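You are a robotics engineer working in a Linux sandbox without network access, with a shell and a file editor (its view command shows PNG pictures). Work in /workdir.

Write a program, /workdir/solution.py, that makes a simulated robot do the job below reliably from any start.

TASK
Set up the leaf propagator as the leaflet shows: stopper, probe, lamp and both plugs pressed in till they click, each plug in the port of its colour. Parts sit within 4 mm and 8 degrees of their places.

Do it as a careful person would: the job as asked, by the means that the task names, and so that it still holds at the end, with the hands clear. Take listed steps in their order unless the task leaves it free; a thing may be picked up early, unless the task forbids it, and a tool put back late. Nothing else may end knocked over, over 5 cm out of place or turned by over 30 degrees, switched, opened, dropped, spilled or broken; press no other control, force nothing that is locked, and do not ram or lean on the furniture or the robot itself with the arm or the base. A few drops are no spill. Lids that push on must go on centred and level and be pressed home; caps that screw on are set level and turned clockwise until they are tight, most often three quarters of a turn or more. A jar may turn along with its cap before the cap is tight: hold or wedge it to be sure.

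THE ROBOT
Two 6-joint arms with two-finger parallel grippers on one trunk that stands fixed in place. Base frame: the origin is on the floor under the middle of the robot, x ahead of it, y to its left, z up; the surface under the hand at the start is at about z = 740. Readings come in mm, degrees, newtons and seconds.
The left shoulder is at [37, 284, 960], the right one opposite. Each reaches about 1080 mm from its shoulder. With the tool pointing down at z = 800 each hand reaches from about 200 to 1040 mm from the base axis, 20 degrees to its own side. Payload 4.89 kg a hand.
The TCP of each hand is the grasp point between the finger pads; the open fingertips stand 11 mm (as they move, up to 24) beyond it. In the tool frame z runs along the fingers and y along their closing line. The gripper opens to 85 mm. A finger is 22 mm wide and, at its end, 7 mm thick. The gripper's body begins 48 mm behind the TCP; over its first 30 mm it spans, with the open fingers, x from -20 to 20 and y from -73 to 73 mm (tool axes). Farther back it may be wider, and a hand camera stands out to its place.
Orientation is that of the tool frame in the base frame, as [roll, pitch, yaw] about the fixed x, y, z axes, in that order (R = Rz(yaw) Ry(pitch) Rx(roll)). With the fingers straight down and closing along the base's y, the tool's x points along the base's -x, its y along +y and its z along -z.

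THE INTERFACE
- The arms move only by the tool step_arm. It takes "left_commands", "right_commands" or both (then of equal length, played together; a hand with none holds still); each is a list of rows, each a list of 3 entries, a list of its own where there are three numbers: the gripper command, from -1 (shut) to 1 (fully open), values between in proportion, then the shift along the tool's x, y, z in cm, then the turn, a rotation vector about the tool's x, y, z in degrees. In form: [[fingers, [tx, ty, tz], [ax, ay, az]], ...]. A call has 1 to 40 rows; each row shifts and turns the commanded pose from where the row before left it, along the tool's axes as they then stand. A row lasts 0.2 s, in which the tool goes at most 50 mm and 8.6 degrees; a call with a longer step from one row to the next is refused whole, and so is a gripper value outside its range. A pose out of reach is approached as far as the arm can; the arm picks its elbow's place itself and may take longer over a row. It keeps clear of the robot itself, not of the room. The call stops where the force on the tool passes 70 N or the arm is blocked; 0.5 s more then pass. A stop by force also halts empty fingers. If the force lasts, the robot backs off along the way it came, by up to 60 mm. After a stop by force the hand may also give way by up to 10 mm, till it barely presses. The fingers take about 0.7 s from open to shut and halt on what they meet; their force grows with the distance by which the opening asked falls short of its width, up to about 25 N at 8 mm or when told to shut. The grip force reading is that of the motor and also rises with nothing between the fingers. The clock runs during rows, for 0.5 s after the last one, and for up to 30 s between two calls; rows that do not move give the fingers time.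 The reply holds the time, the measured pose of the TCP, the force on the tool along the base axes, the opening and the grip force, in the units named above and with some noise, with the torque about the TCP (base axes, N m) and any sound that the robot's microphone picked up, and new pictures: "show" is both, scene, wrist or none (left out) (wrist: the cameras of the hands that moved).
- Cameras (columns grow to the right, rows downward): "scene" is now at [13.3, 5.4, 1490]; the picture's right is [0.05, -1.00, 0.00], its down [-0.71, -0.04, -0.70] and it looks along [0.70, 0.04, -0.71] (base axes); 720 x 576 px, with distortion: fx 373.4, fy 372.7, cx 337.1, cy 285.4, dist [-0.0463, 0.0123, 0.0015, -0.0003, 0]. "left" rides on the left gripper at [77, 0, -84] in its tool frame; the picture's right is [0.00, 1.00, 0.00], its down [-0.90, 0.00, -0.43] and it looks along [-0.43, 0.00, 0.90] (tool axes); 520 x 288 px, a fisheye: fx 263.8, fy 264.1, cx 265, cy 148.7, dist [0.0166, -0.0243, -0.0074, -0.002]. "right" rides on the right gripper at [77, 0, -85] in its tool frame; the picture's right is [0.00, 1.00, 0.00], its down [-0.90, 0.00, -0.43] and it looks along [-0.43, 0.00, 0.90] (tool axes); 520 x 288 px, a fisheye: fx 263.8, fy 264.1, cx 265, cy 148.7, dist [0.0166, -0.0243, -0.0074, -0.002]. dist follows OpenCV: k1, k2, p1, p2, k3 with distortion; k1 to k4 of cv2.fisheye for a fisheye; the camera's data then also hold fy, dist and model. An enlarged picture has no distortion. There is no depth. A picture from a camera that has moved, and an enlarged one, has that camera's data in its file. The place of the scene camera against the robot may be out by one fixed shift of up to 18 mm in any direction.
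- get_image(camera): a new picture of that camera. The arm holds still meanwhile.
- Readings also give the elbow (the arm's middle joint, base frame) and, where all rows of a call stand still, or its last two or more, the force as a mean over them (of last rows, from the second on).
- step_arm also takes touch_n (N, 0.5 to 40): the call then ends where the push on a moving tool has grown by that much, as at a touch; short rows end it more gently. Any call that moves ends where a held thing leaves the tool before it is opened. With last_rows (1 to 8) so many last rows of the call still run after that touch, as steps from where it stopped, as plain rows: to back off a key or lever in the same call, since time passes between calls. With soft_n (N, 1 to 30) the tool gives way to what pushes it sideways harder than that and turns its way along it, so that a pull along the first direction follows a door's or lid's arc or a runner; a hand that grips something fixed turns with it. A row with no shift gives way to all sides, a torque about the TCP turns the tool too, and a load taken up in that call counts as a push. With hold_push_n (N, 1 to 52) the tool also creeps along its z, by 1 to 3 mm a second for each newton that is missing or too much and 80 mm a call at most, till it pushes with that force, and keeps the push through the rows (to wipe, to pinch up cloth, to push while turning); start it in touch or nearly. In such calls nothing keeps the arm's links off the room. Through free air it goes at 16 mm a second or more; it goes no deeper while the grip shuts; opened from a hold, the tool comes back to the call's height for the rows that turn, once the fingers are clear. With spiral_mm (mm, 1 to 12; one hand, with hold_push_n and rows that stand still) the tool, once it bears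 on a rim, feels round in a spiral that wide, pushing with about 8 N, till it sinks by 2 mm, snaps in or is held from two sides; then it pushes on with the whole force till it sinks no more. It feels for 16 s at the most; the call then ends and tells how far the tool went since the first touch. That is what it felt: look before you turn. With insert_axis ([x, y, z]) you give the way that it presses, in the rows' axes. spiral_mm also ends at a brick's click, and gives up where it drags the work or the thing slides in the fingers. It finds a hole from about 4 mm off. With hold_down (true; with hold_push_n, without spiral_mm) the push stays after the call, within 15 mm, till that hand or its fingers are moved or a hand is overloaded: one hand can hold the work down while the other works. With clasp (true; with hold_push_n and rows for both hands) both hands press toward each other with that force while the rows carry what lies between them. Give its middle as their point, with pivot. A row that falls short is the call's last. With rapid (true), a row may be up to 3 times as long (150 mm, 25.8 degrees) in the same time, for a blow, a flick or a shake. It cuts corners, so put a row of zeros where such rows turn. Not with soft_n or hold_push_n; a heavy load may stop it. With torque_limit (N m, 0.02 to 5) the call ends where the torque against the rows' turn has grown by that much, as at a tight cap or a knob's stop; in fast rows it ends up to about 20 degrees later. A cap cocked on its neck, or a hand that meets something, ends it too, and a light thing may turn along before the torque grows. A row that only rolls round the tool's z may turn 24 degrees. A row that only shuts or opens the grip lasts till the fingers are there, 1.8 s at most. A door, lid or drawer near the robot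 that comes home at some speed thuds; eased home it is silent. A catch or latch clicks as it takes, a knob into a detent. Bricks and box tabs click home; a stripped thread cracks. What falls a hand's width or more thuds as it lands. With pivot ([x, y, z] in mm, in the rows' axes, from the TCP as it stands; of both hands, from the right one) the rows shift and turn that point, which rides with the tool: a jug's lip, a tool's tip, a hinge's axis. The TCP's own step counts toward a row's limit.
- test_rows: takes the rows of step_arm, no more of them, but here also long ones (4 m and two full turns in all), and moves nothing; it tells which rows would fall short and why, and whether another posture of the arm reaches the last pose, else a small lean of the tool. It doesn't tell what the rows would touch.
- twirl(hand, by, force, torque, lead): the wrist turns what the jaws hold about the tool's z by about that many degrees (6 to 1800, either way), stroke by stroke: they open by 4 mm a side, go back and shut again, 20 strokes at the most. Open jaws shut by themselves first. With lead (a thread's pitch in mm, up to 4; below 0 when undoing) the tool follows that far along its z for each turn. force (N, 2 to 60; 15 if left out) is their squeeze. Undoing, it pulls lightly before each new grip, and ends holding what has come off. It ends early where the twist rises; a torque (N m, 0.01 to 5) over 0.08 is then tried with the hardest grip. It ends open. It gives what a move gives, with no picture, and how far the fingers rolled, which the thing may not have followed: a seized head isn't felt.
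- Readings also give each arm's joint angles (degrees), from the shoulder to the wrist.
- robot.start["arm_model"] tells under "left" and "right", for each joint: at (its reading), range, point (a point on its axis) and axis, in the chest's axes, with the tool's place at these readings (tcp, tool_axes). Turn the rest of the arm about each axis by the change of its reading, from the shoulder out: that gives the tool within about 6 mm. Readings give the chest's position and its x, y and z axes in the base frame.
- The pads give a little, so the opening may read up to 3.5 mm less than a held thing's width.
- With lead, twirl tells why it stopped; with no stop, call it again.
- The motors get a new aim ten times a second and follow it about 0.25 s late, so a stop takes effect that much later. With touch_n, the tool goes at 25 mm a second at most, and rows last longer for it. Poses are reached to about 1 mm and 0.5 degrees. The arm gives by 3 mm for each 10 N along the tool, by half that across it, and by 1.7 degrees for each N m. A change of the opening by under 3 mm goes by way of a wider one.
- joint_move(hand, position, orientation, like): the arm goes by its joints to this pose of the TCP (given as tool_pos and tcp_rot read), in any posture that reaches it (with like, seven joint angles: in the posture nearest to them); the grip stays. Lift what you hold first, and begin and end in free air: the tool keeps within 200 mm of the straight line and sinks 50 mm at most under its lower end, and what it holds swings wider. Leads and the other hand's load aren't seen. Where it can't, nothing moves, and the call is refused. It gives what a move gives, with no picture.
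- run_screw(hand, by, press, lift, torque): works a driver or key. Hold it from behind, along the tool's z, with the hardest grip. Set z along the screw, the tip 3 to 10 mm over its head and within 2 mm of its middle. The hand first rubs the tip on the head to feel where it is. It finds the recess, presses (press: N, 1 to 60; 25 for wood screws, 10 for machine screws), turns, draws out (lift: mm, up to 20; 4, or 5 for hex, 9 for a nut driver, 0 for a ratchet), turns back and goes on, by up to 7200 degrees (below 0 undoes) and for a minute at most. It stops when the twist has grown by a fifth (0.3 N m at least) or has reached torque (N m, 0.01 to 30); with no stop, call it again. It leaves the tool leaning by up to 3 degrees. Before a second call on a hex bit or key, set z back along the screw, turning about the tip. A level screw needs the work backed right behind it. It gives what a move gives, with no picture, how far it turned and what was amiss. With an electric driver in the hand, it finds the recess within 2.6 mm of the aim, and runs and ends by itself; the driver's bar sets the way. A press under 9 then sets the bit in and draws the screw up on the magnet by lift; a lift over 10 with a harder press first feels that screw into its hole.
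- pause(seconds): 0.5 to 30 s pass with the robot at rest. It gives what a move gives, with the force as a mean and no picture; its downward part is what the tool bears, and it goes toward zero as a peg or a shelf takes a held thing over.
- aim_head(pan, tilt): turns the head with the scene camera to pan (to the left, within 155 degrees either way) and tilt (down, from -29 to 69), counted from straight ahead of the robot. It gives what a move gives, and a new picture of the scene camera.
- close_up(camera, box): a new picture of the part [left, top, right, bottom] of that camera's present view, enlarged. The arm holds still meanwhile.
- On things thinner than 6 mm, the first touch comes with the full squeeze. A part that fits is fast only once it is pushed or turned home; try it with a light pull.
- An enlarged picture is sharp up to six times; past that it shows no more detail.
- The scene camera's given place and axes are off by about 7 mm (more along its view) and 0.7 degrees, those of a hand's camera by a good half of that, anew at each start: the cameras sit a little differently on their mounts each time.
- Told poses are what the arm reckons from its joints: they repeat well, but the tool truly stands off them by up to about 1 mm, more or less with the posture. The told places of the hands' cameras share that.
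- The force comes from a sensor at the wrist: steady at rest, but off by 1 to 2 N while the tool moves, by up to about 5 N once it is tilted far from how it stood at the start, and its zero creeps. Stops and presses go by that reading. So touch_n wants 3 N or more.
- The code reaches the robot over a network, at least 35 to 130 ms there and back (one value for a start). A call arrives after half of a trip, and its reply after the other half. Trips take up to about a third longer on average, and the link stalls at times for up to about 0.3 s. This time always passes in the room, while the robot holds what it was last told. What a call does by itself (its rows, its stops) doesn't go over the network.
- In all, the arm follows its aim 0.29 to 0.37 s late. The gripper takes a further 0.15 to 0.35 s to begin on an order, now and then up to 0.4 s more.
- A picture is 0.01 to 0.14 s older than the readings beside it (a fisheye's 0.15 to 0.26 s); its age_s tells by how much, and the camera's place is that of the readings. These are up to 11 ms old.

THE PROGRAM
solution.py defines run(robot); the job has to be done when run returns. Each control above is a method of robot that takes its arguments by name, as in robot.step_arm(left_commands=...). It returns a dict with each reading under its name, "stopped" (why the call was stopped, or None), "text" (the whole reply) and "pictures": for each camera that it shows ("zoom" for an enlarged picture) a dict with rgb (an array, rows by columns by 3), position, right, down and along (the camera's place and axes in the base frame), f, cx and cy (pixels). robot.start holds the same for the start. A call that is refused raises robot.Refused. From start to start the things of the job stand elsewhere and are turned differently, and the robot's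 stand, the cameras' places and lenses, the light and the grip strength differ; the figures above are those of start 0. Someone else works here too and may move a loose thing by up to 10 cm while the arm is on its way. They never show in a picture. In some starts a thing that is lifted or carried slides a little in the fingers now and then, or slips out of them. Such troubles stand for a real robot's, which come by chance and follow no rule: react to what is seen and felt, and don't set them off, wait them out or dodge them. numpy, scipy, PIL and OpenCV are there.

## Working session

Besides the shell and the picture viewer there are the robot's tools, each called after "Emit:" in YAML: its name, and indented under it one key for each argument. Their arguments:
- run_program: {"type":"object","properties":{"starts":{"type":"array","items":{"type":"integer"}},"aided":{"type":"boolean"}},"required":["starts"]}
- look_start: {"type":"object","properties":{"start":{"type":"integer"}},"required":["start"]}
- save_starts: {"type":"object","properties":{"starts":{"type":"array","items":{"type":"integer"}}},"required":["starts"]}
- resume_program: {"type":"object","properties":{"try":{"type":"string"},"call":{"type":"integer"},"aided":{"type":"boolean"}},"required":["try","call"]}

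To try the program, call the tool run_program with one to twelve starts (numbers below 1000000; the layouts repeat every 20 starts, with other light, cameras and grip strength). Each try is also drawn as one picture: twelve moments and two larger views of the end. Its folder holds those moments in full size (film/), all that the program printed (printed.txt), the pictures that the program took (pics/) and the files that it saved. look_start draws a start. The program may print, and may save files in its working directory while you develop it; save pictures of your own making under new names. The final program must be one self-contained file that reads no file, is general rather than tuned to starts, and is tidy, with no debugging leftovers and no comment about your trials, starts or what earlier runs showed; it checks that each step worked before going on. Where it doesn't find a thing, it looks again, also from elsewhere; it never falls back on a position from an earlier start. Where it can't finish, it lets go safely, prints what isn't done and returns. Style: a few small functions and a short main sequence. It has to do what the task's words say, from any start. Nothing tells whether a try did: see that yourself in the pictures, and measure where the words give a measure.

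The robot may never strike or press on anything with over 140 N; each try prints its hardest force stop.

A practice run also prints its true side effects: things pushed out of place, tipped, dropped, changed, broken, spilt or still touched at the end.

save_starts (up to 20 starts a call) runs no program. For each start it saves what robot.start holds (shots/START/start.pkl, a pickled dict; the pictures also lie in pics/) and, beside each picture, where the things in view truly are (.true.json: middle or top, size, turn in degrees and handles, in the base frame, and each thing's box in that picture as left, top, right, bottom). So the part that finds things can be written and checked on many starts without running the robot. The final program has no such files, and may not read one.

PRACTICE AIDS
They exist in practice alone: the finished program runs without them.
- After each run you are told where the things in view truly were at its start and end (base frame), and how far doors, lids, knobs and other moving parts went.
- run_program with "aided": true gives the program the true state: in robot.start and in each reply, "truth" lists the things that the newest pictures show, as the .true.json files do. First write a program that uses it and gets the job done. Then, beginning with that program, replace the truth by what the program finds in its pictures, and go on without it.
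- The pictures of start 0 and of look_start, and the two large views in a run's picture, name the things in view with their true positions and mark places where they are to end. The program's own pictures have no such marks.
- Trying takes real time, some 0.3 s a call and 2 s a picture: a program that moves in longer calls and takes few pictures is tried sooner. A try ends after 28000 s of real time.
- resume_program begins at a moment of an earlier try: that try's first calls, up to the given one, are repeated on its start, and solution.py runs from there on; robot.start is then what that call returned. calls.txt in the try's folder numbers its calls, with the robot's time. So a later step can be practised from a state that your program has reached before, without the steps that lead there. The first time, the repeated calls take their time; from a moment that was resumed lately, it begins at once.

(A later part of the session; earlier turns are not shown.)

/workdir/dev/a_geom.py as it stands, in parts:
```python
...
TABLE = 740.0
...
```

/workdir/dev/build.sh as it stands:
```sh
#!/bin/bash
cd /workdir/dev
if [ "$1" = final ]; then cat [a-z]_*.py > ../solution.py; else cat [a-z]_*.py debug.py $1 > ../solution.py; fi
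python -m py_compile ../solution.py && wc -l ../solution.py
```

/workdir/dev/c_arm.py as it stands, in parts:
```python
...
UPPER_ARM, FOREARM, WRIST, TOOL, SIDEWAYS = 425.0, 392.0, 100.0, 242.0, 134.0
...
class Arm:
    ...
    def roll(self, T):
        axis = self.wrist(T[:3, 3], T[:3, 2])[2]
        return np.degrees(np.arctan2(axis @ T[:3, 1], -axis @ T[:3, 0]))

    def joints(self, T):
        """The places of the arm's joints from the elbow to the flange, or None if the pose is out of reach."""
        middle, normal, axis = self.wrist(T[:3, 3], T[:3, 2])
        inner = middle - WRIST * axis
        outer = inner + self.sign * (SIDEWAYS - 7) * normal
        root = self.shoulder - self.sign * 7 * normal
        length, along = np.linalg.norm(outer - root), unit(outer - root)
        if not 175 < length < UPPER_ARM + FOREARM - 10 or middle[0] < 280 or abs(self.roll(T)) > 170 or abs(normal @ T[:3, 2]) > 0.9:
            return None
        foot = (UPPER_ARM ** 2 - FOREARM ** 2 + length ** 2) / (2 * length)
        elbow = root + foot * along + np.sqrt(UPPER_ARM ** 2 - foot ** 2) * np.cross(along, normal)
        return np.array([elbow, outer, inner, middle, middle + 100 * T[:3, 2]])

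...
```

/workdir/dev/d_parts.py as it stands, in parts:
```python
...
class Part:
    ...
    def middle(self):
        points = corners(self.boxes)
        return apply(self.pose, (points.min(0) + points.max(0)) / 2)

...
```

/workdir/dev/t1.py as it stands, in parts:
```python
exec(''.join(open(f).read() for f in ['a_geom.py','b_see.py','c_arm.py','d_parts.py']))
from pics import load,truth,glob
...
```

```bash
cd /workdir/dev; cat f_job.py
```

```text
# ---------------------------------------------------------------- the job

@dataclass
class Plan:
    """Which arm takes a part, how the part then sits in its hand, its width there, the opening before, and where it goes."""
    arm: Arm
    held: np.ndarray
    width: float
    opening: float
    goal: np.ndarray


def lean(T):
    return angle(T[:3, 2], -UP)


def grasps(bench, arm, part):
    """The arm's clear ways of taking the part: cost, the part's pose in the hand, its width there and the opening before."""
    obstacles, covers = bench.obstacles(arm, part), bench.boxes(part)
    for (tips, width), slack in product(part.holds(), (8,) if part.lying and part.tied else (20, 7)):
        held = inv(tips @ shift(z=-tip(width)))
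        T = part.pose @ inv(held)
        if lean(T) < 62:
            cost = arm.crowding([T, T @ shift(z=-30), T @ shift(z=-HOVER), shift(z=part.depth + 30) @ T], hand(width + slack), obstacles)
            cost += 3 * hidden((T @ shift(z=-HOVER) @ MOUNT)[:3, 3], part.middle[None], covers)[0]
            cost += isinstance(part, Peg) * max(0, 30 - angle(apply(inv(held), MOUNT[:3, 3]), UP)) / 5
            if cost < np.inf:
                yield cost + lean(T) / 20 + abs(arm.roll(T)) / 300 + 50 / slack + RANDOM.uniform(0, part.failures), held, width, width + slack


def plan(bench, part, goals):
    """The plan that takes the part to one of the goals (each with a cost) with the most room, or None."""
    options = []
    for rank, arm in enumerate(bench.by_nearness(part.middle)):
        for (cost, held, *widths), (extra, goal) in product(grasps(bench, arm, part), goals):
            A, B = part.pose @ inv(held), goal @ inv(held)
            if lean(B) < 80:
                twist = np.arccos(np.clip((np.trace(goal[:3, :3].T @ part.pose[:3, :3]) - 1) / 2, -1, 1))
                cost += extra + 2 * rank + twist / 2 + lean(B) / 20 + (abs(arm.roll(B)) + 2 * abs(arm.roll(B) - arm.roll(A))) / 300
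                options.append((cost, Plan(arm, held, *widths, goal)))
    least, best, obstacles = np.inf, None, {arm: bench.obstacles(arm, part) for arm in bench.arms}
    for cost, way in sorted(options, key=first)[:1500]:
        if cost < least:
            T = way.goal @ inv(way.held)
            cost += way.arm.crowding([T, T @ shift(z=-60), shift(z=part.depth + 30) @ T], hand(way.width + 9), obstacles[way.arm])
            least, best = min((least, best), (cost, way), key=first)
    return best


def confirm(bench, arm, part):
    """Makes sure that the part is still where it was seen, and refines its pose."""
    view = arm.look(part.middle, part.size + 20).behind(bench.boxes(part))
    (T, share), (joint, joint_share) = part.settle(part.pose, view), part.settle(part.pose, *part.views, view)
    moved = np.linalg.norm(apply(T @ inv(part.pose), part.middle) - part.middle)
    agreed = joint_share > max(share - 0.1, SURE)
    if not agreed and (share < 0.35 or moved > 6):
        raise Trouble(f"the {part.name} is not where it was")
    part.pose, part.views = (joint, (*part.views, view)) if agreed or moved < 2.5 else (T, (view,))


def pick(bench, part, way):
    """Takes the part and lifts it."""
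    arm = way.arm

    def grasp(short=0):
        return part.pose @ inv(way.held) @ shift(z=-short)

    arm.grip(way.opening)
    bench.travel(arm, grasp(HOVER))
    confirm(bench, arm, part)
    try:
        arm.reach(grasp(40))
        arm.reach(grasp(), stride=10, touch_n=6)
        confirm(bench, arm, part)
        if gap(arm.pose, grasp()) > 2:
            arm.reach(grasp(), stride=2, touch_n=6)
        x, _, z = (inv(arm.pose) @ grasp())[:3, 3]
        arm.grip(0)
        if not way.width - 5 < arm.width < way.width + 2.5:
            raise Trouble(f"the fingers did not close on the {part.name}")
    except Trouble:
        let_go(arm)
        raise
    arm.load, arm.held = part, shift(x, 0, z) @ way.held
    arm.reach(shift(z=part.depth + 30) @ arm.pose, stride=8)


def in_hand(arm, view):
    """How well the held part fits the view, and its pose in the hand: as it was taken or, if that doesn't fit, as it has slid."""
    part, pinch = arm.load, shift(z=tip(arm.width) - 10)
    plain, points, found = [(points, "any") for points, _ in part.shapes], corners(part.boxes), []
    for x, z, a in product((0, -6, 6), (0, -6, 6, 12), (0, -10, 10, -22, 22)):
        T = arm.pose @ pinch @ shift(x, 0, z) @ turn("y", a) @ inv(pinch) @ arm.held
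        for shapes, reach in [(part.shapes, 5)] * bool(found) + [(plain, 1.5 + part.size / 40)]:
            T, share = fit([view], shapes, T, np.array([1.5, 0.4, 1.5, 0.4, 2, 0.4]) * (1 if found else min(1, part.size / 70)), reach, inv(T) @ arm.pose @ pinch)
        slid = np.linalg.norm(apply(T, points) - apply(arm.pose @ arm.held, points), axis=1).mean()
        found.append((share - 0.1 * bool(found) - slid / (40 + part.size), inv(arm.pose) @ T))
        if not found[1:] and share > 0.65 * min(1, len(outline(view, inv(view.pose) @ T, plain)[0]) / 20):
            break
    return max(found, key=first)


def take_aim(bench, arm, holder, target):
    """Looks at how the part sits in the fingers, and at the thing that it is to go into."""
    part = arm.load
    middle = apply(arm.pose @ arm.held @ inv(part.pose), part.middle)
    view = arm.look((apply(target, part.depth * UP * (not part.clicks)) + middle) / 2, part.size + 35)
    pads = placed(arm.pose, fingers(arm.width - 3))
    share, held = in_hand(arm, view.behind(pads).ignoring(placed(target, [block(22, 22, -9, 1)] * isinstance(part, Peg))))
    if share > 0.35:
        arm.held = held
    view = view.behind(bench.boxes(holder) + placed(arm.pose @ arm.held, part.boxes))
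    T, share = fit([view], holder.shapes, holder.pose, [1.5, 1.5, 0.3, 0.1, 0.1, 0.5], 2.5)
    if share > 0.4:
        holder.pose = T


def push(arm, force, **options):
    """Pushes straight down."""
    arm.step([STILL] * 5, hold_push_n=force, insert_axis=(-arm.pose[2, :3]).tolist(), **options)


def sweep(bench, arm, centre, direction):
    """Brushes over a hole in the base with the tip of the held part, to push aside a lead that lies there."""
    poses = [pose(apply(turn("z", direction), [x, 0, z])) @ centre for x, z in ((-12, 5), (-12, 1), (25, 1), (25, 5), (0, 5))]
    if arm.crowding(poses, arm.cloud, bench.obstacles(arm, bench.base)) < np.inf:
        arm.go(*poses, stride=4, touch_n=4)
        arm.reach(poses[-1], stride=4)


def insert(bench, arm, holder, goal):
    """Puts the held part into its place on the holder, presses it till it clicks if it is to, and lets go."""
    part, seat, link = arm.load, inv(holder.pose) @ goal, bench.link
    clicks = part.clicks and holder is not bench.block

    def over(height):
        return shift(z=height) @ holder.pose @ seat @ inv(arm.held)

    bench.travel(arm, over(part.depth + 30))
    latched = link.latched
    for attempt in range(3):
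        take_aim(bench, arm, holder, holder.pose @ seat)
        if arm.crowding([over(4), over(part.depth + 20)], hand(round(arm.width)), bench.obstacles(arm)) == np.inf:
            raise Trouble(f"the {part.name} has turned too far in the fingers")
        arm.reach(over(part.depth + 20), over(part.depth + 5), stride=10)
        if clicks and holder is bench.base and attempt + part.failures:
            sweep(bench, arm, over(part.depth), 90 * (attempt + part.failures))
        arm.go(over(-3), stride=2, touch_n=4)
        if arm.holding and link.latched <= latched and (clicks or arm.pose[2, 3] > over(2)[2, 3]):
            push(arm, 20 if clicks else 8, spiral_mm=4 + 2 * attempt)
        if not arm.holding:
            break
        if link.latched > latched or (attempt or not clicks) and -4 < arm.pose[2, 3] - over(0)[2, 3] < 2 + attempt:
            let_go(arm)
            part.fast = link.latched > latched
            return
        arm.reach(shift(z=over(part.depth + 30)[2, 3] - arm.pose[2, 3]) @ arm.pose, stride=10)
    raise Trouble(f"the {part.name} did not go in")


def set_down(bench, arm, goal):
    """Lowers the held part till it touches, at the goal if there is a way there, and lets go."""
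    part, target = arm.load, goal @ inv(arm.held)
    with suppress(Trouble):
        if arm.holding:
            bench.travel(arm, shift(z=part.depth + 30) @ target)
            arm.reach(shift(z=part.depth + 10) @ target, stride=10)
    if arm.holding:
        arm.go(shift(z=TABLE - arm.pose[2, 3]) @ arm.pose, stride=3, touch_n=4)
    if arm.holding and part.clicks and goal[2, 2] > 0.9 and 5 < gap(arm.pose, target) < part.depth + 5:
        push(arm, 8, spiral_mm=8)
    let_go(arm)


def let_go(arm):
    """Opens the fingers a little and draws the hand back."""
    if arm.load:
        arm.load.pose = arm.pose @ arm.held
        if not arm.holding:
            arm.load.pose[2, 3] = TABLE
    arm.load = None
    arm.grip(max(arm.opening, arm.width + 9))
    arm.go(arm.pose @ shift(z=-60), stride=10)


def press_home(bench, part):
    """Presses on top of a part that stands in its place, with the shut fingers."""
    top = apply(part.pose, corners(part.boxes)[:, 2].max() * UP)
    arm = bench.by_nearness(top)[0]
    poses = [pose(top + (tip(0) + 10) * UP) @ turn("z", yaw) @ DOWN for yaw in range(0, 360, 30)]
    above = min(poses, key=lambda T: arm.crowding([shift(z=-12) @ T], hand(0), bench.obstacles(arm, part)) + abs(arm.roll(T)) / 100)
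    arm.grip(0)
    bench.travel(arm, above)
    latched = bench.link.latched
    if arm.go(shift(z=-16) @ above, stride=2, touch_n=4):
        push(arm, 25)
    arm.go(shift(z=40) @ arm.pose, stride=10)
    part.fast = part.fast or bench.link.latched > latched


def in_place(part, goal):
    tilt, twist = angle(part.pose[:3, 2], UP), angle(goal[:3, 0], part.pose[:3, 0])
    return gap(part.pose, goal) < 3 and tilt < min(np.degrees(3 / part.size) + 1, 7) and (twist < 4 or isinstance(part, Peg))


def haul(bench, arm, part):
    """With the other end of its lead in the hand, lifts a part out of a tight corner and lowers it onto a free spot."""
    spare, obstacles = min(bench.spare(part), key=first)[1], bench.obstacles(arm)
    above = [pose([*xy, TABLE + LEAD + 180], arm.pose[:3, :3]) for xy in np.linspace(part.middle[:2], spare[:2, 3], 20)]
    above = [T for T in above if arm.crowding([T], hand(0), obstacles) < 3]
    if above and not arm.go(above[0], above[-1], shift(z=-160) @ above[-1], stride=10, touch_n=6):
        part.pose = spare


def carry(bench, part, holder, goals, hauling=False):
    """Takes the part to one of its places or, if it lies too awkwardly for that, lays it out anew."""
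    direct = plan(bench, part, [(0, goal) for goal in goals])
    way = direct or plan(bench, part, bench.spare(part))
    if part is bench.probe and (not way or too_short(bench, part.tied, goals[0]) and part.failures < 3):
        return park(bench, part.tied, hauling=not way)
    if part is bench.lamp and in_the_way(bench, bench.blue_plug, goals[0]) and part.failures < 3:
        return park(bench, bench.blue_plug)
    if not way:
        raise Trouble(f"no way to take the {part.name}")
    try:
        pick(bench, part, way)
        if hauling:
            haul(bench, way.arm, part.tied)
        if direct:
            insert(bench, way.arm, holder, way.goal)
    finally:
        if way.arm.load:
            set_down(bench, way.arm, part.pose if direct else way.goal)


def park(bench, plug, hauling=False):
    """Moves a plug to the spare hole of the parts block, or back to its own place if that hole is taken."""
    bench.inspect(bench.block)
    bench.find(plug)
    hole = bench.block.pose @ shift(*SPARE_HOLE)
    hole = hole if bench.vacant(plug, hole) else plug.pose
    carry(bench, plug, bench.block, [hole @ turn("z", spin) for spin in plug.spins()], hauling)


def too_short(bench, plug, goal):
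    """Whether the plug's lead would not reach the goal unless the plug is parked nearer."""
    hole = bench.block.pose @ shift(*SPARE_HOLE)
    return plug.pose is not None and bench.vacant(plug, hole) and gap(plug.pose, goal) > max(LEAD - 40, gap(hole, goal) + 30)


def in_the_way(bench, plug, goal):
    """Whether the plug's lead may run across the goal unless the plug is parked."""
    hole = bench.block.pose @ shift(*SPARE_HOLE)
    return plug.pose is not None and bench.vacant(plug, hole) and gap(plug.pose, hole) > 20 and angle(*((T - plug.tied.pose)[:2, 3] for T in (plug.pose, goal))) < 65


def install(bench, part, holder, seats):
    """Puts a part in one of its seats, and tries again until it is heard to click or seen to be there."""
    pressing = False
    for _ in range(16):
        goals = [holder.pose @ seat @ turn("z", spin) for seat in seats for spin in part.spins()
                 if all(gap(holder.pose @ seat, other.pose) > 10 for other in bench.standing(part) if other.fast and other.name == part.name)]
        try:
            bench.find(part)
            seated = any(in_place(part, goal) for goal in goals)
            part.fast = seated and (part.fast or not part.clicks)
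            pressing = seated and part.clicks and not pressing
            if pressing:
                press_home(bench, part)
            elif not part.fast:
                carry(bench, part, holder, goals)
        except Trouble as trouble:
            print(f"Trying again: {trouble}")
            part.failures += 1
        if part.fast:
            return
    raise Trouble(f"the {part.name} could not be put in its place")


def steps(bench):
    """Each part, the thing that it goes on and its seats there, in the leaflet's order."""
    return [(bench.grid, bench.base, [shift(*WELL, FLOOR)]),
            *((cell, bench.grid, [shift(*hole) for hole in HOLES]) for cell in bench.cells),
            (bench.dome, bench.base, [shift(*WELL, LEDGE)]),
            (bench.stopper, bench.dome, [shift(-40, 0, VENT)]),
            (bench.probe, bench.dome, [shift(40, 0, VENT)]),
            (bench.lamp, bench.base, [shift(*SOCKET, DECK)]),
            (bench.blue_plug, bench.base, [shift(*BLUE_PORT, DECK)]),
            (bench.yellow_plug, bench.base, [shift(*YELLOW_PORT, DECK)])]


def get_ready(bench):
    """Surveys the bench, calibrates both hands' cameras and looks closely at what stands about the parts block."""
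    bench.survey()
    for arm in bench.arms:
        if not any(bench.calibrate(arm, rolls) for rolls in ((-65, 0, 65), (100, 30, -40), (-100, -30, 40))):
            raise Trouble(f"the {arm.side} camera does not show the base clearly")
    bench.inspect(bench.block)
    for part in [bench.lamp, *bench.pegs]:
        with suppress(Trouble):
            bench.find(part)


def run(robot):
    bench = Bench(robot)
    try:
        get_ready(bench)
        for step in steps(bench):
            install(bench, *step)
        catches = [step for step in steps(bench) if step[0].clicks]
        for step in catches:
            if bench.link.latched < len(catches):  # one of them was heard to spring open again
                install(bench, *step)
    except Trouble as trouble:
        print(f"Stopped: {trouble}")
    for arm in bench.arms:
        with suppress(Trouble):
            bench.travel(arm, arm.rest)
    print("Not done:", ", ".join(part.name for part, *_ in steps(bench) if not part.fast) or "nothing")
```

```bash
cd /workdir/dev; export OMP_NUM_THREADS=1; cat t10.py; cat log.sh; cat debug.py; nproc; ls /tmp/lay*.pkl | wc -l
```

```text
from lib import *
def lying(t,p):
    tilt=t['tilt']; T=turn('z',t['yaw']+90)@turn('y',-tilt) if tilt>30 else turn('z',t['yaw']-90)
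    return pose(t['centre'])@T@shift(z=-(p.length-p.depth)/2)
def layout(s):
    b=Bench(Rob(s)); tr=pics.truth(s)
    for t,T in zip(b.things,pickle.load(open(f'/tmp/lay{s}.pkl','rb'))): t.pose=T
    for part,holder,seats in steps(b)[:7]: part.pose=holder.pose@seats[b.cells.index(part) if part in b.cells else 0]
    for p,n in ((b.probe,'blue probe'),(b.blue_plug,'blue plug'),(b.yellow_plug,'yellow plug')): p.pose=lying(tr[n][0],p) if n in tr else None
    for a in b.arms: b.link.state={**b.link.state,a.side+'_tool_pos':a.rest[:3,3],a.side+'_tcp_rot':[180,0,180]}
    return b
def say(part,r):
    if not r: return 'None'
    g=part.pose@inv(r.held); e=r.goal@inv(r.held)
    return f'{r.arm.side} lean {lean(g):.0f}>{lean(e):.0f} w {r.width}/{r.opening} side {np.degrees(np.arcsin(g[2,1])):.0f}'
if __name__=='__main__':
  for s in map(int,sys.argv[1:]):
    b=layout(s); p=b.probe; goals=[(0,b.dome.pose@shift(40,0,VENT)@turn('z',k)) for k in p.spins()]
    r=plan(b,p,goals); w=b.furniture[2].pose
    print(s,p.middle.round(),f'pin {heading(-p.pose[:,2]):.0f} tilt {angle(p.pose[:3,2],UP):.0f} wall {apply(inv(w),p.middle)[1]:.0f}','DIRECT' if r else 'relay',say(p,r or plan(b,p,b.spare(p))),flush=True)
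#!/bin/bash
# log.sh RUN [from] [to] [width]
f=$(ls /workdir/runs/$1/log.txt /workdir/runs/$1/printed.txt 2>/dev/null | head -1)
sed 's/[a-z]* joints allow a turn[^]]*\]//; s/the commanded pose now lies on.*got//; s/stopped in row [0-9]* ([a-z]* hand): the force on the tool changed by as much as was asked;/TOUCH/; s/stopped in row 5 ([a-z]* hand)://; s/; the commanded pose is now the measured one//; s/the [a-z]* tool went since the first touch/went/; s/.insert_axis.: array([^)]*)//; s/  */ /g' $f | sed -E 's#(hardest press of base, trunk or arm so far: [0-9]+ N )?stops so far: [0-9]+(, the hardest at [0-9]+ N)?##' | awk -v a=${2:-0} -v b=${3:-99999} '{ if (match($0,/^\[[0-9]+/)) n=substr($0,2,RLENGTH-1)+0; if (n>=a && n<=b) print }' | grep -Ev '^\[[0-9]+ [0-9]+s\] (left|right) [0-9]+ (\{.touch_n.: 6\} )?\[.*\| *$' | cut -c1-${4:-230}


# ================= dev only
import time as _t, pickle as _p, sys as _s, traceback as _tb
np.set_printoptions(precision=1,suppress=True,linewidth=200)
_N={'grid':'cell grid','cell':'leaf cutting cell','dome':'clear dome','lamp':'grow lamp','stopper':'vent stopper','probe':'blue probe','base':'propagator base'}
_S=dict(n=0,t0=_t.time(),k=0,bench=None,truth=[],view=None)
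_print=print; _LOG=open('log.txt','w')
def _log(*a): _print(f"[{_S['n']} {_t.time()-_S['t0']:.0f}s]",*a,flush=True,file=_LOG)
def print(*a): _log(*a); _print(_S['n'],' '.join(map(str,a))[:70])
_call=Link.call
def call(self,name,**k):
    r=_call(self,name,**k); _S['n']+=1
    if name=='close_up' and r.get('truth'): _S['truth']=r['truth']['things'] if isinstance(r['truth'],dict) else r['truth']
    if name=='step_arm':
        side='left' if 'left_commands' in k else 'right'; opt={a:(np.round(b,2) if a=='insert_axis' else b) for a,b in k.items() if 'commands' not in a}
        extra=[l for l in r['text'].split('\n') if 'joints allow' not in l and not l.startswith(('left_','right_','time_s','chest','head pan','truth'))]
        if True:
            _log(side,len(k[side+'_commands']),opt or '',np.array(r[side+'_tool_pos']),'F',np.array(r[side+'_contact_force']),'w',r[side+'_grip_width'],'|',' '.join(extra)[:330])
    return r
Link.call=call
def _pic(tag,view,items):
    im=view.rgb[:,:,::-1].astype(np.uint8).copy()
    for T,shapes,v in items:
        C=inv(view.pose)@T
        for u,w in view.pixels(C,outline(v,C,shapes)[0]): cv2.circle(im,(int(u*16),int(w*16)),14,(255,0,255),-1,cv2.LINE_AA,4)
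    cv2.putText(im,f"{_S['n']} {tag}",(4,16),0,.55,(0,255,255),2); cv2.imwrite(f"d{_S['n']:03d}.jpg",im)
def _dump(view,**k):
    _p.dump(dict(rgb=view.rgb.astype(np.uint8),f=view.f,cx=view.middle[0],cy=view.middle[1],pose=view.pose,centre=view.centre,radius=view.radius,covers=view.covers,truth=_S['truth'],
      poses=[t.pose for t in _S['bench'].things],arms=[(a.pose,a.mount,a.width,a.held,a.load and _S['bench'].things.index(a.load)) for a in _S['bench'].arms],**k),open(f"v{_S['n']:03d}.pkl",'wb'))
def _err(part,T):
    ts=[t for t in _S['truth'] if t['name']==_N.get(part.name,part.name)]
    if not ts or T is None: return ''
    m=apply(T@inv(part.pose),part.middle); t=min(ts,key=lambda t:np.linalg.norm(m-t['centre']))
    return f"true {t['centre']} yaw {t.get('yaw')} tilt {t.get('tilt')} err {m-t['centre']}"
def _show(T): return f"{T[:3,3]} yaw {heading(T[:,0]):.1f} tilt {angle(T[:3,2],UP):.1f}"
_rec=Bench.recognise
def recognise(self,part,view,*a,**k):
    _dump(view,part=self.things.index(part)); ok=_rec(self,part,view,*a,**k); v=view.behind(self.boxes(part))
    share=align([(v,part.shapes,lambda x:inv(v.pose)@part.pose)],[1],.6)[1][0] if part.pose is not None else 0
    _log('see',part.name,ok,f'{share:.2f}',_show(part.pose),_err(part,part.pose)); _pic(f'{part.name} {ok} {share:.2f}',view,[(part.pose,part.shapes,v)]); return ok
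Bench.recognise=recognise
_look=Arm.look
def look(self,*a): _S['view']=_look(self,*a); return _S['view']
Arm.look=look
def _share(v,shapes,T): return align([(v,shapes,lambda x:inv(v.pose)@T)],[1],.6)[1][0]
_aim=take_aim
def take_aim(bench,arm,holder,target):
    h,P=arm.held,holder.pose; part=arm.load
    try: _aim(bench,arm,holder,target)
    finally:
        v=_S['view']; _dump(v,part=bench.things.index(part),held0=h,holder=bench.things.index(holder),holder0=P); d=arm.held@inv(h); T=arm.pose@arm.held
        w=v.behind(bench.boxes(holder)+placed(T,part.boxes))
        _log('aim',part.name,f'{_share(v,part.shapes,T):.2f}','held moved',arm.held[:3,3]-h[:3,3],Rotation.from_matrix(d[:3,:3]).as_rotvec(degrees=True),f'holder {_share(w,holder.shapes,holder.pose):.2f} moved',holder.pose[:3,3]-P[:3,3],_err(part,T))
        _pic('aim '+part.name,v,[(T,part.shapes,v),(holder.pose,holder.shapes,w)])
_conf=confirm
def confirm(bench,arm,part):
    P=part.pose
    try: _conf(bench,arm,part)
    finally:
        v=_S['view']; Q=part.pose; part.pose=P; _dump(v,part=bench.things.index(part)); part.pose=Q; w=v.behind(bench.boxes(part))
        _log('confirm',part.name,f'{_share(w,part.shapes,Q):.2f}','moved',Q[:3,3]-P[:3,3],f'tilt {angle(Q[:3,2],UP):.0f}',_err(part,Q)); _pic('confirm '+part.name,v,[(Q,part.shapes,w)])
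_haul=haul
def haul(bench,arm,part):
    def go(*goals,**k):
        for g in goals:
            r=Arm.go(arm,g,**k); im=bench.link.zoom('scene',np.array([470,230]),np.array([200,160]))['rgb']; cv2.imwrite(f"d{_S['n']:03d}.jpg",im[:,:,::-1])
            _log('haul',g[:3,3],r,[t['centre'] for t in _S['truth'] if t['name']=='blue probe'])
            if r: return r
    arm.go=go
    try: _haul(bench,arm,part)
    finally: del arm.go
_plan=plan
def plan(bench,part,goals):
    r=_plan(bench,part,goals)
    if r: g=part.pose@inv(r.held); e=r.goal@inv(r.held); _log('plan',part.name,r.arm.side,f'roll {r.arm.roll(g):.0f}>{r.arm.roll(e):.0f} lean {lean(g):.0f}>{lean(e):.0f} open {r.opening}',_show(r.goal))
    else: _log('plan',part.name,None)
    return r
_cal=Bench.calibrate
def calibrate(self,arm,rolls): ok=_cal(self,arm,rolls); _log(ok,'calibrated',arm.side,(inv(MOUNT)@arm.mount)[:3,3],_show(self.base.pose),_err(self.base,self.base.pose)); return ok
Bench.calibrate=calibrate
_init=Bench.__init__
def __init__(self,robot): _init(self,robot); _S['bench']=self
Bench.__init__=__init__
_inst=install
def install(bench,part,holder,seat):
    st=bench.link.robot.start
    _p.dump(dict(n=_S['n'],poses=[t.pose for t in bench.things],mounts=[a.mount for a in bench.arms],corr=bench.link.correction,done=[k for k,t in enumerate(bench.things) if t.fast],clicked=[k for k,t in enumerate(bench.things) if t.fast and t.clicks],
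      start={k:({c:{a:(np.shape(b) if a=='rgb' else b) for a,b in p.items()} for c,p in v.items()} if k=='pictures' else v) for k,v in st.items() if k!='truth'},state={k:v for k,v in bench.link.state.items() if k not in('truth','pictures')}),open(f"s{_S['n']:03d}_{part.name.replace(' ','')}.pkl",'wb'))
    _log('=== install',part.name); return _inst(bench,part,holder,seat)
_run=run
def run(robot):
    _S.update(n=0,t0=_t.time())
    try: _run(robot)
    except Exception: _tb.print_exc(file=_s.stdout)
    _log('end')
1
20
```

```bash
cd /workdir/dev; export OMP_NUM_THREADS=1; ./build.sh >/dev/null; cat lib.py | head -30; python t10.py 0 1 2 3 4 5 6 7 8 9 10 11 12 13 14 15 16 17 18 19 > /tmp/before.txt; python - <<'E'
import re
p='c_arm.py'; s=open(p).read()
s=s.replace("""        if not 175 < length < UPPER_ARM + FOREARM - 10 or middle[0] < 280 or abs(self.roll(T)) > 170 or abs(normal @ T[:3, 2]) > 0.9:
            return None
""","""        if (not 175 < length < UPPER_ARM + FOREARM - 10 or middle[0] < 280 or outer[2] < TABLE + 100
                or abs(self.roll(T)) > 170 or abs(normal @ T[:3, 2]) > 0.9):
            return None
""")
open(p,'w').write(s)
E
./build.sh; python t10.py 0 1 2 3 4 5 6 7 8 9 10 11 12 13 14 15 16 17 18 19 > /tmp/after.txt; cat /tmp/before.txt; echo; diff /tmp/before.txt /tmp/after.txt
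```

```text
import os,sys,pickle,glob,json
for _f in sorted(glob.glob('/workdir/dev/[a-z]_*.py')): exec(compile(open(_f).read(),_f,'exec'))
from sheet import sheet
from scipy.optimize import least_squares
import pics
np.set_printoptions(precision=2,suppress=True,linewidth=200)
def draw(view,T,shapes,im=None,col=(255,0,255),k=1):
    if im is None: im=cv2.resize(view.rgb[:,:,::-1].astype(np.uint8),None,fx=k,fy=k,interpolation=cv2.INTER_CUBIC)
    C=inv(view.pose)@T
    for u,v in (view.pixels(C,outline(view,C,shapes)[0])+.5)*k-.5: cv2.circle(im,(int(u*16),int(v*16)),14,col,-1,cv2.LINE_AA,4)
    return im
def six(T): return np.r_[T[:3,3],Rotation.from_matrix(T[:3,:3]).as_rotvec(degrees=True)]
MOUNT0=shift(77,0,-84.5)@turn('y',-25.5)@turn('z',90)
def measure(make,p0,prior={},reaches=(4,3,2,1.2,.8),out='/tmp/a.png',cols=3,show=None):
    """make(q) -> list of (view, pose in camera, shapes)"""
    names=list(p0); p=np.array([p0[k] for k in names],float); pi=p.copy(); w=np.array([1/prior.get(k,10) for k in names])
    Q=lambda p:type('Q',(),dict(zip(names,p)))
    def sd(v,C,c,uv):
        px=v.pixels(C,c); h=px[cv2.convexHull(px.astype('f4'),returnPoints=False)[:,0]]; e=unit(np.roll(h,-1,0)-h)[:,::-1]*[1,-1]
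        return ((uv[:,None]-h)*e).sum(2).max(1)
    for reach in reaches:
        ms=[]
        for v,C,shapes in make(Q(p)):
            pts,n,uv,ok,sc=edges(v,C,shapes,reach); px=v.pixels(C,pts)
            own=np.argmin([abs(sd(v,C,c,px)) for c,_ in shapes],0) if len(px) else np.zeros(0)
            ms.append([uv[ok&(own==k)] for k in range(len(shapes))])
        f=lambda p:np.concatenate([sd(v,C,c,uv) for (v,C,shapes),m in zip(make(Q(p)),ms) for (c,_),uv in zip(shapes,m)]+[(p-pi)*w])
        r=least_squares(f,p,loss='cauchy',f_scale=max(reach/2,.6),max_nfev=15); p=r.x
    print({k:round(float(a),2) for k,a in zip(names,p)},'med',round(np.median(abs(r.fun)),2))
    ims=[draw(v,v.pose@C,shapes) for v,C,shapes in make(Q(p))]
1452 ../solution.py
0 [ 739. -461.  749.] pin 71 tilt 76 wall -174 relay right lean 14>13 w 16/24 side 0
1 [ 732. -554.  748.] pin -12 tilt 90 wall -81 relay None
2 [ 671. -108.  749.] pin 164 tilt 76 wall -478 DIRECT right lean 1>75 w 16/24 side 0
3 [ 776. -121.  748.] pin 97 tilt 90 wall -563 relay left lean 20>33 w 16/24 side 0
4 [ 556. -115.  748.] pin -47 tilt 78 wall -468 relay None
5 [840. -79. 749.] pin -43 tilt 76 wall -557 DIRECT right lean 26>50 w 16/24 side 0
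6 [ 789. -539.  748.] pin -141 tilt 78 wall -146 relay None
7 [780. -27. 748.] pin -67 tilt 78 wall -558 DIRECT right lean 3>75 w 16/24 side 0
8 [ 654. -267.  748.] pin -138 tilt 90 wall -420 DIRECT right lean 40>50 w 16/24 side 0
9 [ 504. -128.  749.] pin 33 tilt 75 wall -505 DIRECT right lean 25>50 w 16/24 side 0
10 [ 680. -491.  748.] pin -114 tilt 81 wall -92 DIRECT right lean 31>50 w 16/24 side 0
11 [ 665. -304.  748.] pin -147 tilt 90 wall -281 relay right lean 20>33 w 16/24 side 0
12 [ 887. -277.  758.] pin 87 tilt 90 wall -457 relay None
13 [ 629. -372.  748.] pin -7 tilt 78 wall -212 DIRECT right lean 8>70 w 16/24 side 0
14 [ 772. -449.  748.] pin -59 tilt 78 wall -134 DIRECT right lean 13>65 w 16/24 side 0
15 [ 710. -280.  775.] pin -180 tilt 0 wall -304 DIRECT right lean 20>20 w 16/36 side 0
16 [ 866. -175.  748.] pin 140 tilt 78 wall -456 DIRECT right lean 3>75 w 16/24 side 0
17 [ 641. -238.  749.] pin -84 tilt 75 wall -346 relay right lean 15>13 w 16/24 side 0
18 [ 770. -315.  749.] pin -88 tilt 75 wall -320 DIRECT right lean 0>75 w 16/24 side 0
19 [ 760. -492.  748.] pin -6 tilt 90 wall -144 DIRECT right lean 20>70 w 16/24 side -0

3c3
< 2 [ 671. -108.  749.] pin 164 tilt 76 wall -478 DIRECT right lean 1>75 w 16/24 side 0
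---
> 2 [ 671. -108.  749.] pin 164 tilt 76 wall -478 DIRECT right lean 26>50 w 16/24 side 0
8c8
< 7 [780. -27. 748.] pin -67 tilt 78 wall -558 DIRECT right lean 3>75 w 16/24 side 0
---
> 7 [780. -27. 748.] pin -67 tilt 78 wall -558 DIRECT right lean 28>50 w 16/24 side 0
```

Emit:
run_program:
  starts: [120,121,123,124,126,127]

```text
start 120: the program ran to its end; ended at 961 s after 495 calls; force stops 0; side effects: none; picture: runs/025_start120/film.png
truly, at the start (base frame, mm): cell grid middle [982.0, 94.0, 750.0], turned 12.0 degrees; leaf cutting cell middle [612.0, 371.0, 765.0], turned 25.0 degrees; leaf cutting cell middle [573.0, 86.0, 765.0], turned 133.0 degrees; leaf cutting cell middle [936.0, 285.0, 765.0], turned 48.0 degrees; leaf cutting cell middle [527.0, 444.0, 765.0], turned 9.0 degrees; clear dome middle [799.0, 420.0, 780.0], turned -5.0 degrees; vent stopper middle [834.0, -408.0, 774.0], turned -67.0 degrees; blue probe middle [739.0, -461.0, 749.0], turned -19.0 degrees; grow lamp middle [677.0, -225.0, 835.0], turned -67.0 degrees; yellow plug middle [740.0, -274.0, 779.0], turned -67.0 degrees; blue plug middle [787.0, -384.0, 779.0], turned -67.0 degrees; probe lead middle [667.0, -409.0, 765.0]; lamp lead middle [647.0, -284.0, 755.0]; parts block middle [768.0, -308.0, 756.0], turned -67.0 degrees; propagator base middle [749.0, -15.0, 755.0], turned -90.0 degrees; propagator leaflet middle [1007.0, -337.0, 873.0], turned -87.0 degrees
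truly, at the end (base frame, mm): cell grid middle [735.0, 21.0, 762.0], turned 0.0 degrees; leaf cutting cell middle [766.0, -10.0, 777.0], turned 0.0 degrees; leaf cutting cell middle [766.0, 52.0, 777.0], turned -180.0 degrees; leaf cutting cell middle [704.0, -11.0, 777.0], turned 1.0 degrees; leaf cutting cell middle [704.0, 52.0, 777.0], turned 0.0 degrees; clear dome middle [736.0, 21.0, 802.0], turned -90.0 degrees; vent stopper middle [736.0, 61.0, 835.0], turned -71.0 degrees; blue probe middle [736.0, -19.0, 835.0], turned -56.0 degrees; grow lamp middle [767.0, 20.0, 835.0], turned -90.0 degrees; yellow plug middle [780.0, -93.0, 776.0], turned -65.0 degrees; blue plug middle [705.0, -93.0, 779.0], turned 141.0 degrees
286 Trying again: the fingers did not close on the lamp
300 Trying again: the fingers did not close on the lamp
314 Trying again: the fingers did not close on the lamp
328 Trying again: the fingers did not close on the lamp
342 Trying again: the fingers did not close on the lamp
356 Trying again: the fingers did not close on the lamp
370 Trying again: the fingers did not close on the lamp
384 Trying again: the fingers did not close on the lamp
397 Trying again: the fingers did not close on the lamp
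411 Trying again: the fingers did not close on the lamp
425 Trying again: the fingers did not close on the lamp
495 Not done: nothing

start 121: the program ran to its end; ended at 676 s after 336 calls; force stops 0; side effects: none; picture: runs/025_start121/film.png
truly, at the start (base frame, mm): cell grid middle [862.0, 211.0, 750.0], turned -107.0 degrees; leaf cutting cell middle [607.0, 358.0, 765.0], turned 68.0 degrees; leaf cutting cell middle [737.0, 153.0, 765.0], turned 96.0 degrees; leaf cutting cell middle [590.0, 261.0, 765.0], turned 114.0 degrees; leaf cutting cell middle [374.0, 95.0, 765.0], turned 163.0 degrees; clear dome middle [820.0, 465.0, 780.0], turned -16.0 degrees; vent stopper middle [750.0, -475.0, 774.0], turned -76.0 degrees; blue probe middle [732.0, -554.0, 748.0], turned -102.0 degrees; grow lamp middle [623.0, -270.0, 835.0], turned -76.0 degrees; yellow plug middle [678.0, -328.0, 779.0], turned -76.0 degrees; blue plug middle [707.0, -445.0, 779.0], turned -76.0 degrees; lamp lead middle [584.0, -323.0, 755.0]; parts block middle [700.0, -366.0, 756.0], turned -76.0 degrees; probe lead middle [632.0, -548.0, 758.0]; propagator leaflet middle [899.0, -387.0, 873.0], turned -91.0 degrees; propagator base middle [649.0, -15.0, 755.0], turned -90.0 degrees
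truly, at the end (base frame, mm): cell grid middle [635.0, 20.0, 762.0], turned -90.0 degrees; leaf cutting cell middle [604.0, 51.0, 777.0], turned 90.0 degrees; leaf cutting cell middle [666.0, -11.0, 777.0], turned 90.0 degrees; leaf cutting cell middle [604.0, -11.0, 777.0], turned 90.0 degrees; leaf cutting cell middle [666.0, 51.0, 777.0], turned -180.0 degrees; clear dome middle [635.0, 21.0, 802.0], turned -90.0 degrees; vent stopper middle [635.0, 61.0, 835.0], turned -97.0 degrees; blue probe middle [635.0, -19.0, 835.0], turned -161.0 degrees; grow lamp middle [666.0, 20.0, 835.0], turned -90.0 degrees; yellow plug middle [679.0, -327.0, 779.0], turned -118.0 degrees; blue plug middle [632.0, -74.0, 777.0], turned -78.0 degrees
299 Trying again: the blue plug did not go in
305 Trying again: no way to take the blue plug
308 Trying again: no way to take the blue plug
310 Trying again: no way to take the blue plug
312 Trying again: no way to take the blue plug
314 Trying again: no way to take the blue plug
316 Trying again: no way to take the blue plug
318 Trying again: no way to take the blue plug
320 Trying again: no way to take the blue plug
322 Trying again: no way to take the blue plug
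324 Trying again: no way to take the blue plug
327 Trying again: no way to take the blue plug
329 Trying again: no way to take the blue plug
331 Trying again: no way to take the blue plug
333 Trying again: no way to take the blue plug
335 Trying again: no way to take the blue plug
335 Stopped: the blue plug could not be put in its place
336 Not done: blue plug, yellow plug

start 123: the program ran to its end; ended at 715 s after 352 calls; force stops 0; side effects: none; picture: runs/025_start123/film.png
truly, at the start (base frame, mm): cell grid middle [866.0, -31.0, 750.0], turned 122.0 degrees; leaf cutting cell middle [614.0, 107.0, 765.0], turned 103.0 degrees; leaf cutting cell middle [734.0, 114.0, 765.0], turned 43.0 degrees; leaf cutting cell middle [768.0, 227.0, 765.0], turned 20.0 degrees; leaf cutting cell middle [902.0, 151.0, 765.0], turned -99.0 degrees; clear dome middle [420.0, 373.0, 780.0], turned -96.0 degrees; vent stopper middle [782.0, -490.0, 774.0], turned -90.0 degrees; blue probe middle [776.0, -121.0, 748.0], turned 7.0 degrees; grow lamp middle [709.0, -260.0, 835.0], turned -90.0 degrees; yellow plug middle [748.0, -330.0, 779.0], turned -90.0 degrees; blue plug middle [832.0, -122.0, 747.0], turned 8.0 degrees; lamp lead middle [658.0, -302.0, 755.0]; parts block middle [760.0, -372.0, 756.0], turned -90.0 degrees; probe lead middle [810.0, -220.0, 758.0]; propagator leaflet middle [926.0, -440.0, 873.0], turned -92.0 degrees
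truly, at the end (base frame, mm): cell grid middle [635.0, -29.0, 762.0], turned 90.0 degrees; leaf cutting cell middle [667.0, -60.0, 777.0], turned 90.0 degrees; leaf cutting cell middle [604.0, -61.0, 777.0], turned 1.0 degrees; leaf cutting cell middle [604.0, 2.0, 777.0], turned -1.0 degrees; leaf cutting cell middle [666.0, 2.0, 777.0], turned -90.0 degrees; clear dome middle [636.0, -29.0, 802.0], turned -90.0 degrees; vent stopper middle [635.0, 11.0, 835.0], turned -84.0 degrees; blue probe middle [636.0, -69.0, 835.0], turned 33.0 degrees; grow lamp middle [667.0, -30.0, 835.0], turned -90.0 degrees; yellow plug middle [748.0, -329.0, 779.0], turned -100.0 degrees; blue plug middle [682.0, -198.0, 748.0], turned 0.0 degrees; probe lead middle [688.0, -84.0, 860.0]
167 Trying again: the fingers did not close on the dome
239 Trying again: the left hand fell short: stopped in row 6 (left hand): 
319 Trying again: no way to take the blue plug
322 Trying again: no way to take the blue plug
324 Trying again: no way to take the blue plug
326 Trying again: no way to take the blue plug
328 Trying again: no way to take the blue plug
330 Trying again: no way to take the blue plug
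332 Trying again: no way to take the blue plug
334 Trying again: no way to take the blue plug
336 Trying again: no way to take the blue plug
338 Trying again: no way to take the blue plug
340 Trying again: no way to take the blue plug
342 Trying again: no way to take the blue plug
344 Trying again: no way to take the blue plug
346 Trying again: no way to take the blue plug
348 Trying again: no way to take the blue plug
350 Trying again: no way to take the blue plug
350 Stopped: the blue plug could not be put in its place
352 Not done: blue plug, yellow plug

start 124: the program ran to its end; ended at 749 s after 340 calls; force stops 0; side effects: none; picture: runs/025_start124/film.png
truly, at the start (base frame, mm): cell grid middle [848.0, 66.0, 750.0], turned -11.0 degrees; leaf cutting cell middle [526.0, 441.0, 765.0], turned 96.0 degrees; leaf cutting cell middle [431.0, 262.0, 765.0], turned 5.0 degrees; leaf cutting cell middle [663.0, 300.0, 765.0], turned 105.0 degrees; leaf cutting cell middle [861.0, 266.0, 765.0], turned -90.0 degrees; clear dome middle [680.0, 443.0, 780.0], turned -93.0 degrees; vent stopper middle [741.0, -362.0, 774.0], turned -86.0 degrees; blue probe middle [556.0, -116.0, 748.0], turned -137.0 degrees; grow lamp middle [651.0, -138.0, 835.0], turned -86.0 degrees; yellow plug middle [695.0, -205.0, 779.0], turned -86.0 degrees; blue plug middle [704.0, -324.0, 779.0], turned -86.0 degrees; probe lead middle [564.0, -265.0, 749.0]; lamp lead middle [603.0, -184.0, 755.0]; propagator base middle [599.0, 35.0, 755.0], turned -90.0 degrees; parts block middle [710.0, -246.0, 756.0], turned -86.0 degrees; propagator leaflet middle [881.0, -323.0, 873.0], turned -89.0 degrees
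truly, at the end (base frame, mm): cell grid middle [585.0, 70.0, 762.0], turned 0.0 degrees; leaf cutting cell middle [554.0, 101.0, 777.0], turned 90.0 degrees; leaf cutting cell middle [616.0, 101.0, 777.0], turned 0.0 degrees; leaf cutting cell middle [616.0, 39.0, 777.0], turned 90.0 degrees; leaf cutting cell middle [554.0, 39.0, 777.0], turned -89.0 degrees; clear dome middle [585.0, 69.0, 802.0], turned -90.0 degrees; vent stopper middle [585.0, 109.0, 835.0], turned -85.0 degrees; blue probe middle [585.0, 29.0, 835.0], turned -164.0 degrees; grow lamp middle [616.0, 70.0, 835.0], turned -90.0 degrees; yellow plug middle [630.0, -43.0, 777.0], turned -49.0 degrees; blue plug middle [555.0, -43.0, 777.0], turned -141.0 degrees
340 Not done: nothing

start 126: the program ran to its end; ended at 942 s after 411 calls; force stops 0; side effects: none; picture: runs/025_start126/film.png
truly, at the start (base frame, mm): cell grid middle [768.0, 194.0, 750.0], turned 65.0 degrees; leaf cutting cell middle [546.0, 374.0, 765.0], turned 30.0 degrees; leaf cutting cell middle [484.0, 249.0, 765.0], turned 3.0 degrees; leaf cutting cell middle [476.0, 161.0, 765.0], turned 114.0 degrees; leaf cutting cell middle [579.0, 132.0, 765.0], turned 90.0 degrees; clear dome middle [693.0, 381.0, 780.0], turned 178.0 degrees; vent stopper middle [771.0, -487.0, 774.0], turned -86.0 degrees; blue probe middle [789.0, -539.0, 748.0], turned 129.0 degrees; grow lamp middle [680.0, -263.0, 835.0], turned -86.0 degrees; yellow plug middle [724.0, -330.0, 779.0], turned -86.0 degrees; blue plug middle [734.0, -449.0, 779.0], turned -86.0 degrees; lamp lead middle [633.0, -309.0, 755.0]; propagator base middle [649.0, -65.0, 755.0], turned -90.0 degrees; parts block middle [740.0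, -371.0, 756.0], turned -86.0 degrees; probe lead middle [710.0, -508.0, 758.0]
truly, at the end (base frame, mm): cell grid middle [636.0, -31.0, 762.0], turned 90.0 degrees; leaf cutting cell middle [668.0, -61.0, 777.0], turned 0.0 degrees; leaf cutting cell middle [668.0, 1.0, 777.0], turned 0.0 degrees; leaf cutting cell middle [607.0, -62.0, 777.0], turned 90.0 degrees; leaf cutting cell middle [606.0, 0.0, 777.0], turned 91.0 degrees; clear dome middle [636.0, -32.0, 802.0], turned -89.0 degrees; vent stopper middle [635.0, 8.0, 835.0], turned -92.0 degrees; blue probe middle [637.0, -72.0, 835.0], turned -12.0 degrees; grow lamp middle [668.0, -31.0, 835.0], turned -89.0 degrees; yellow plug middle [683.0, -143.0, 777.0], turned -117.0 degrees; blue plug middle [609.0, -144.0, 778.0], turned 47.0 degrees
256 Trying again: the probe has turned too far in the fingers
335 Trying again: the blue plug has turned too far in the fingers
350 Trying again: the right hand fell short: stopped in row 6 (right hand)
411 Not done: nothing

start 127: the program ran to its end; ended at 651 s after 320 calls; force stops 0; side effects: none; picture: runs/025_start127/film.png
truly, at the start (base frame, mm): cell grid middle [845.0, 237.0, 750.0], turned 110.0 degrees; leaf cutting cell middle [546.0, 544.0, 765.0], turned 69.0 degrees; leaf cutting cell middle [435.0, 344.0, 765.0], turned -106.0 degrees; leaf cutting cell middle [423.0, 97.0, 765.0], turned -16.0 degrees; leaf cutting cell middle [596.0, 230.0, 765.0], turned -25.0 degrees; clear dome middle [801.0, 469.0, 780.0], turned 23.0 degrees; vent stopper middle [714.0, -405.0, 774.0], turned -93.0 degrees; blue probe middle [780.0, -27.0, 748.0], turned -157.0 degrees; grow lamp middle [655.0, -171.0, 835.0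], turned -93.0 degrees; yellow plug middle [690.0, -243.0, 779.0], turned -93.0 degrees; blue plug middle [683.0, -363.0, 779.0], turned -93.0 degrees; lamp lead middle [602.0, -210.0, 755.0]; probe lead middle [669.0, -189.0, 755.0]; parts block middle [700.0, -286.0, 756.0], turned -93.0 degrees; propagator base middle [599.0, 35.0, 755.0], turned -90.0 degrees
truly, at the end (base frame, mm): cell grid middle [584.0, 70.0, 762.0], turned 90.0 degrees; leaf cutting cell middle [553.0, 40.0, 777.0], turned 0.0 degrees; leaf cutting cell middle [616.0, 39.0, 777.0], turned -89.0 degrees; leaf cutting cell middle [554.0, 101.0, 777.0], turned 1.0 degrees; leaf cutting cell middle [615.0, 102.0, 777.0], turned 0.0 degrees; clear dome middle [585.0, 70.0, 802.0], turned -90.0 degrees; vent stopper middle [585.0, 110.0, 835.0], turned -75.0 degrees; blue probe middle [585.0, 30.0, 835.0], turned -155.0 degrees; grow lamp middle [616.0, 70.0, 835.0], turned -90.0 degrees; yellow plug middle [630.0, -43.0, 777.0], turned -51.0 degrees; blue plug middle [555.0, -43.0, 777.0], turned -68.0 degrees
320 Not done: nothing
```

```bash
cd /workdir/dev; ./log.sh 025_start120 270 320; echo ......; ./log.sh 025_start120 425 500
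```

```text
[271 1090s] === install lamp
[275 1103s] see lamp True 0.88 [ 730.1 -201.6 772.5] yaw -67.1 tilt 1.7 
[275 1104s] plan lamp right roll -17>22 lean 22>20 open 42 [825.4 21.2 769.9] yaw -89.9 tilt 0.0
[279 1113s] confirm lamp 0.95 moved [2. 0.2 0.1] tilt 2 
[283 1120s] confirm lamp 0.78 moved [ 0.3 0. -0.2] tilt 2 
[286 1128s] Trying again: the fingers did not close on the lamp
[289 1136s] see lamp True 0.92 [ 730.8 -201.1 772.4] yaw -67.1 tilt 1.9 
[289 1136s] plan lamp right roll -17>22 lean 22>20 open 42 [825.4 21.2 769.9] yaw -89.9 tilt 0.0
[293 1144s] confirm lamp 0.95 moved [2.1 0.2 0. ] tilt 2 
[297 1151s] confirm lamp 0.67 moved [-0.3 -0.1 -0.5] tilt 2 
[300 1161s] Trying again: the fingers did not close on the lamp
[303 1168s] see lamp True 0.91 [ 730.9 -200.8 771.9] yaw -67.0 tilt 1.9 
[303 1169s] plan lamp right roll -17>22 lean 22>20 open 42 [825.4 21.2 769.9] yaw -89.9 tilt 0.0
[307 1176s] confirm lamp 0.91 moved [ 2.3 0.3 -0. ] tilt 2 
[311 1182s] confirm lamp 0.72 moved [-0.7 -0.1 -0.3] tilt 2 
[314 1191s] Trying again: the fingers did not close on the lamp
[317 1198s] see lamp True 0.91 [ 732.7 -200.9 772.1] yaw -67.0 tilt 2.1 
[317 1199s] plan lamp right roll -17>22 lean 22>20 open 42 [825.4 21.2 769.9] yaw -89.9 tilt 0.0
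......
[425 1501s] Trying again: the fingers did not close on the lamp
[428 1509s] see lamp True 0.92 [ 730.7 -200.7 772.4] yaw -67.1 tilt 1.9 
[428 1510s] plan lamp right roll -130>-78 lean 46>45 open 35 [825.4 21.2 769.9] yaw -89.9 tilt 0.0
[432 1527s] confirm lamp 0.95 moved [ 1. 0.2 -0.7] tilt 2 
[436 1537s] confirm lamp 0.73 moved [0.2 0. 0. ] tilt 2 
[441 1579s] aim lamp 0.54 held moved [ 0.7 -0. -1.4] [-0.1 0.1 -0.1] holder 1.00 moved [-0.5 -1.1 -0.1] 
[443 1609s] right 30 {'touch_n': 4} [824.3 2.9 904.4] F [ 0.2 -0.5 -1.3] w 16.0 | 
[445 1618s] right 15 {'touch_n': 4} [825.1 2.9 897. ] F [ 0.4 0.1 -1.6] w 16.0 | TOUCH 
[446 1627s] right 5 {'hold_push_n': 20, , 'spiral_mm': 4} [824.7 2.8 879.7] F [0.7 0.1 0.7] w 16.0 | went: [-0.1, -0.5, -0.8] heard: snap it sank and bears again, or is held from two sides
[448 1632s] === install blue plug
[451 1640s] see blue plug False 0.00 [ 764.3 -329. 772.7] yaw -146.9 tilt 0.2 
[453 1644s] see blue plug True 0.72 [ 707.1 -313.4 747. ] yaw 52.3 tilt 89.4 
[455 1649s] see blue plug True 0.89 [ 707.1 -313.4 747. ] yaw 53.4 tilt 89.2 
[455 1650s] plan blue plug right roll -64>22 lean 19>70 open 22 [704.7 -93.4 769.8] yaw -50.1 tilt 0.0
[459 1659s] confirm blue plug 0.77 moved [-0. 0. 0.1] tilt 90 
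[463 1668s] confirm blue plug 0.82 moved [0. 0.1 0.2] tilt 89 
[468 1719s] aim blue plug 0.51 held moved [0.2 0.1 0. ] [-0. -0. -0.] holder 0.76 moved [0.7 0.1 0. ] 
[470 1735s] right 12 {'touch_n': 4} [ 718.6 -109.5 804.9] F [-1.7 -3.4 -4.4] w 13.7 | TOUCH 
[471 1770s] right 5 {'hold_push_n': 20, , 'spiral_mm': 4} [ 719.2 -109.6 796.4] F [-3.9 -3.8 2.5] w 13.7 | went: [0.4, 0.2, -6.2] heard: snap it sank and bears again, or is held from two sides
[473 1779s] === install yellow plug
[476 1790s] see yellow plug True 0.94 [ 740.2 -273.7 772. ] yaw 157.2 tilt 0.6 
[476 1798s] plan yellow plug right roll -7>-27 lean 19>20 open 34 [780.7 -93.3 769.8] yaw -170.0 tilt 0.0
[480 1812s] confirm yellow plug 0.90 moved [-0. 0. -0.2] tilt 1 
[484 1821s] confirm yellow plug 0.49 moved [ 0. -0. -0.2] tilt 1 
[489 1858s] aim yellow plug 0.16 held moved [-0.2 0. -0.4] [-0. 0.1 0. ] holder 0.95 moved [-1. 0.9 -0.1] 
[491 1878s] right 12 {'touch_n': 4} [773.5 -97.9 807. ] F [ 1.3 2.3 -2.4] w 14.1 | TOUCH 
[492 1906s] right 5 {'hold_push_n': 20, , 'spiral_mm': 4} [772.3 -98.3 798.7] F [1.4 1.8 1. ] w 14.1 | went: [-1.1, -0.6, -6.6] heard: snap it sank and bears again, or is held from two sides
[495 1918s] Not done: nothing
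[495 1918s] end
```

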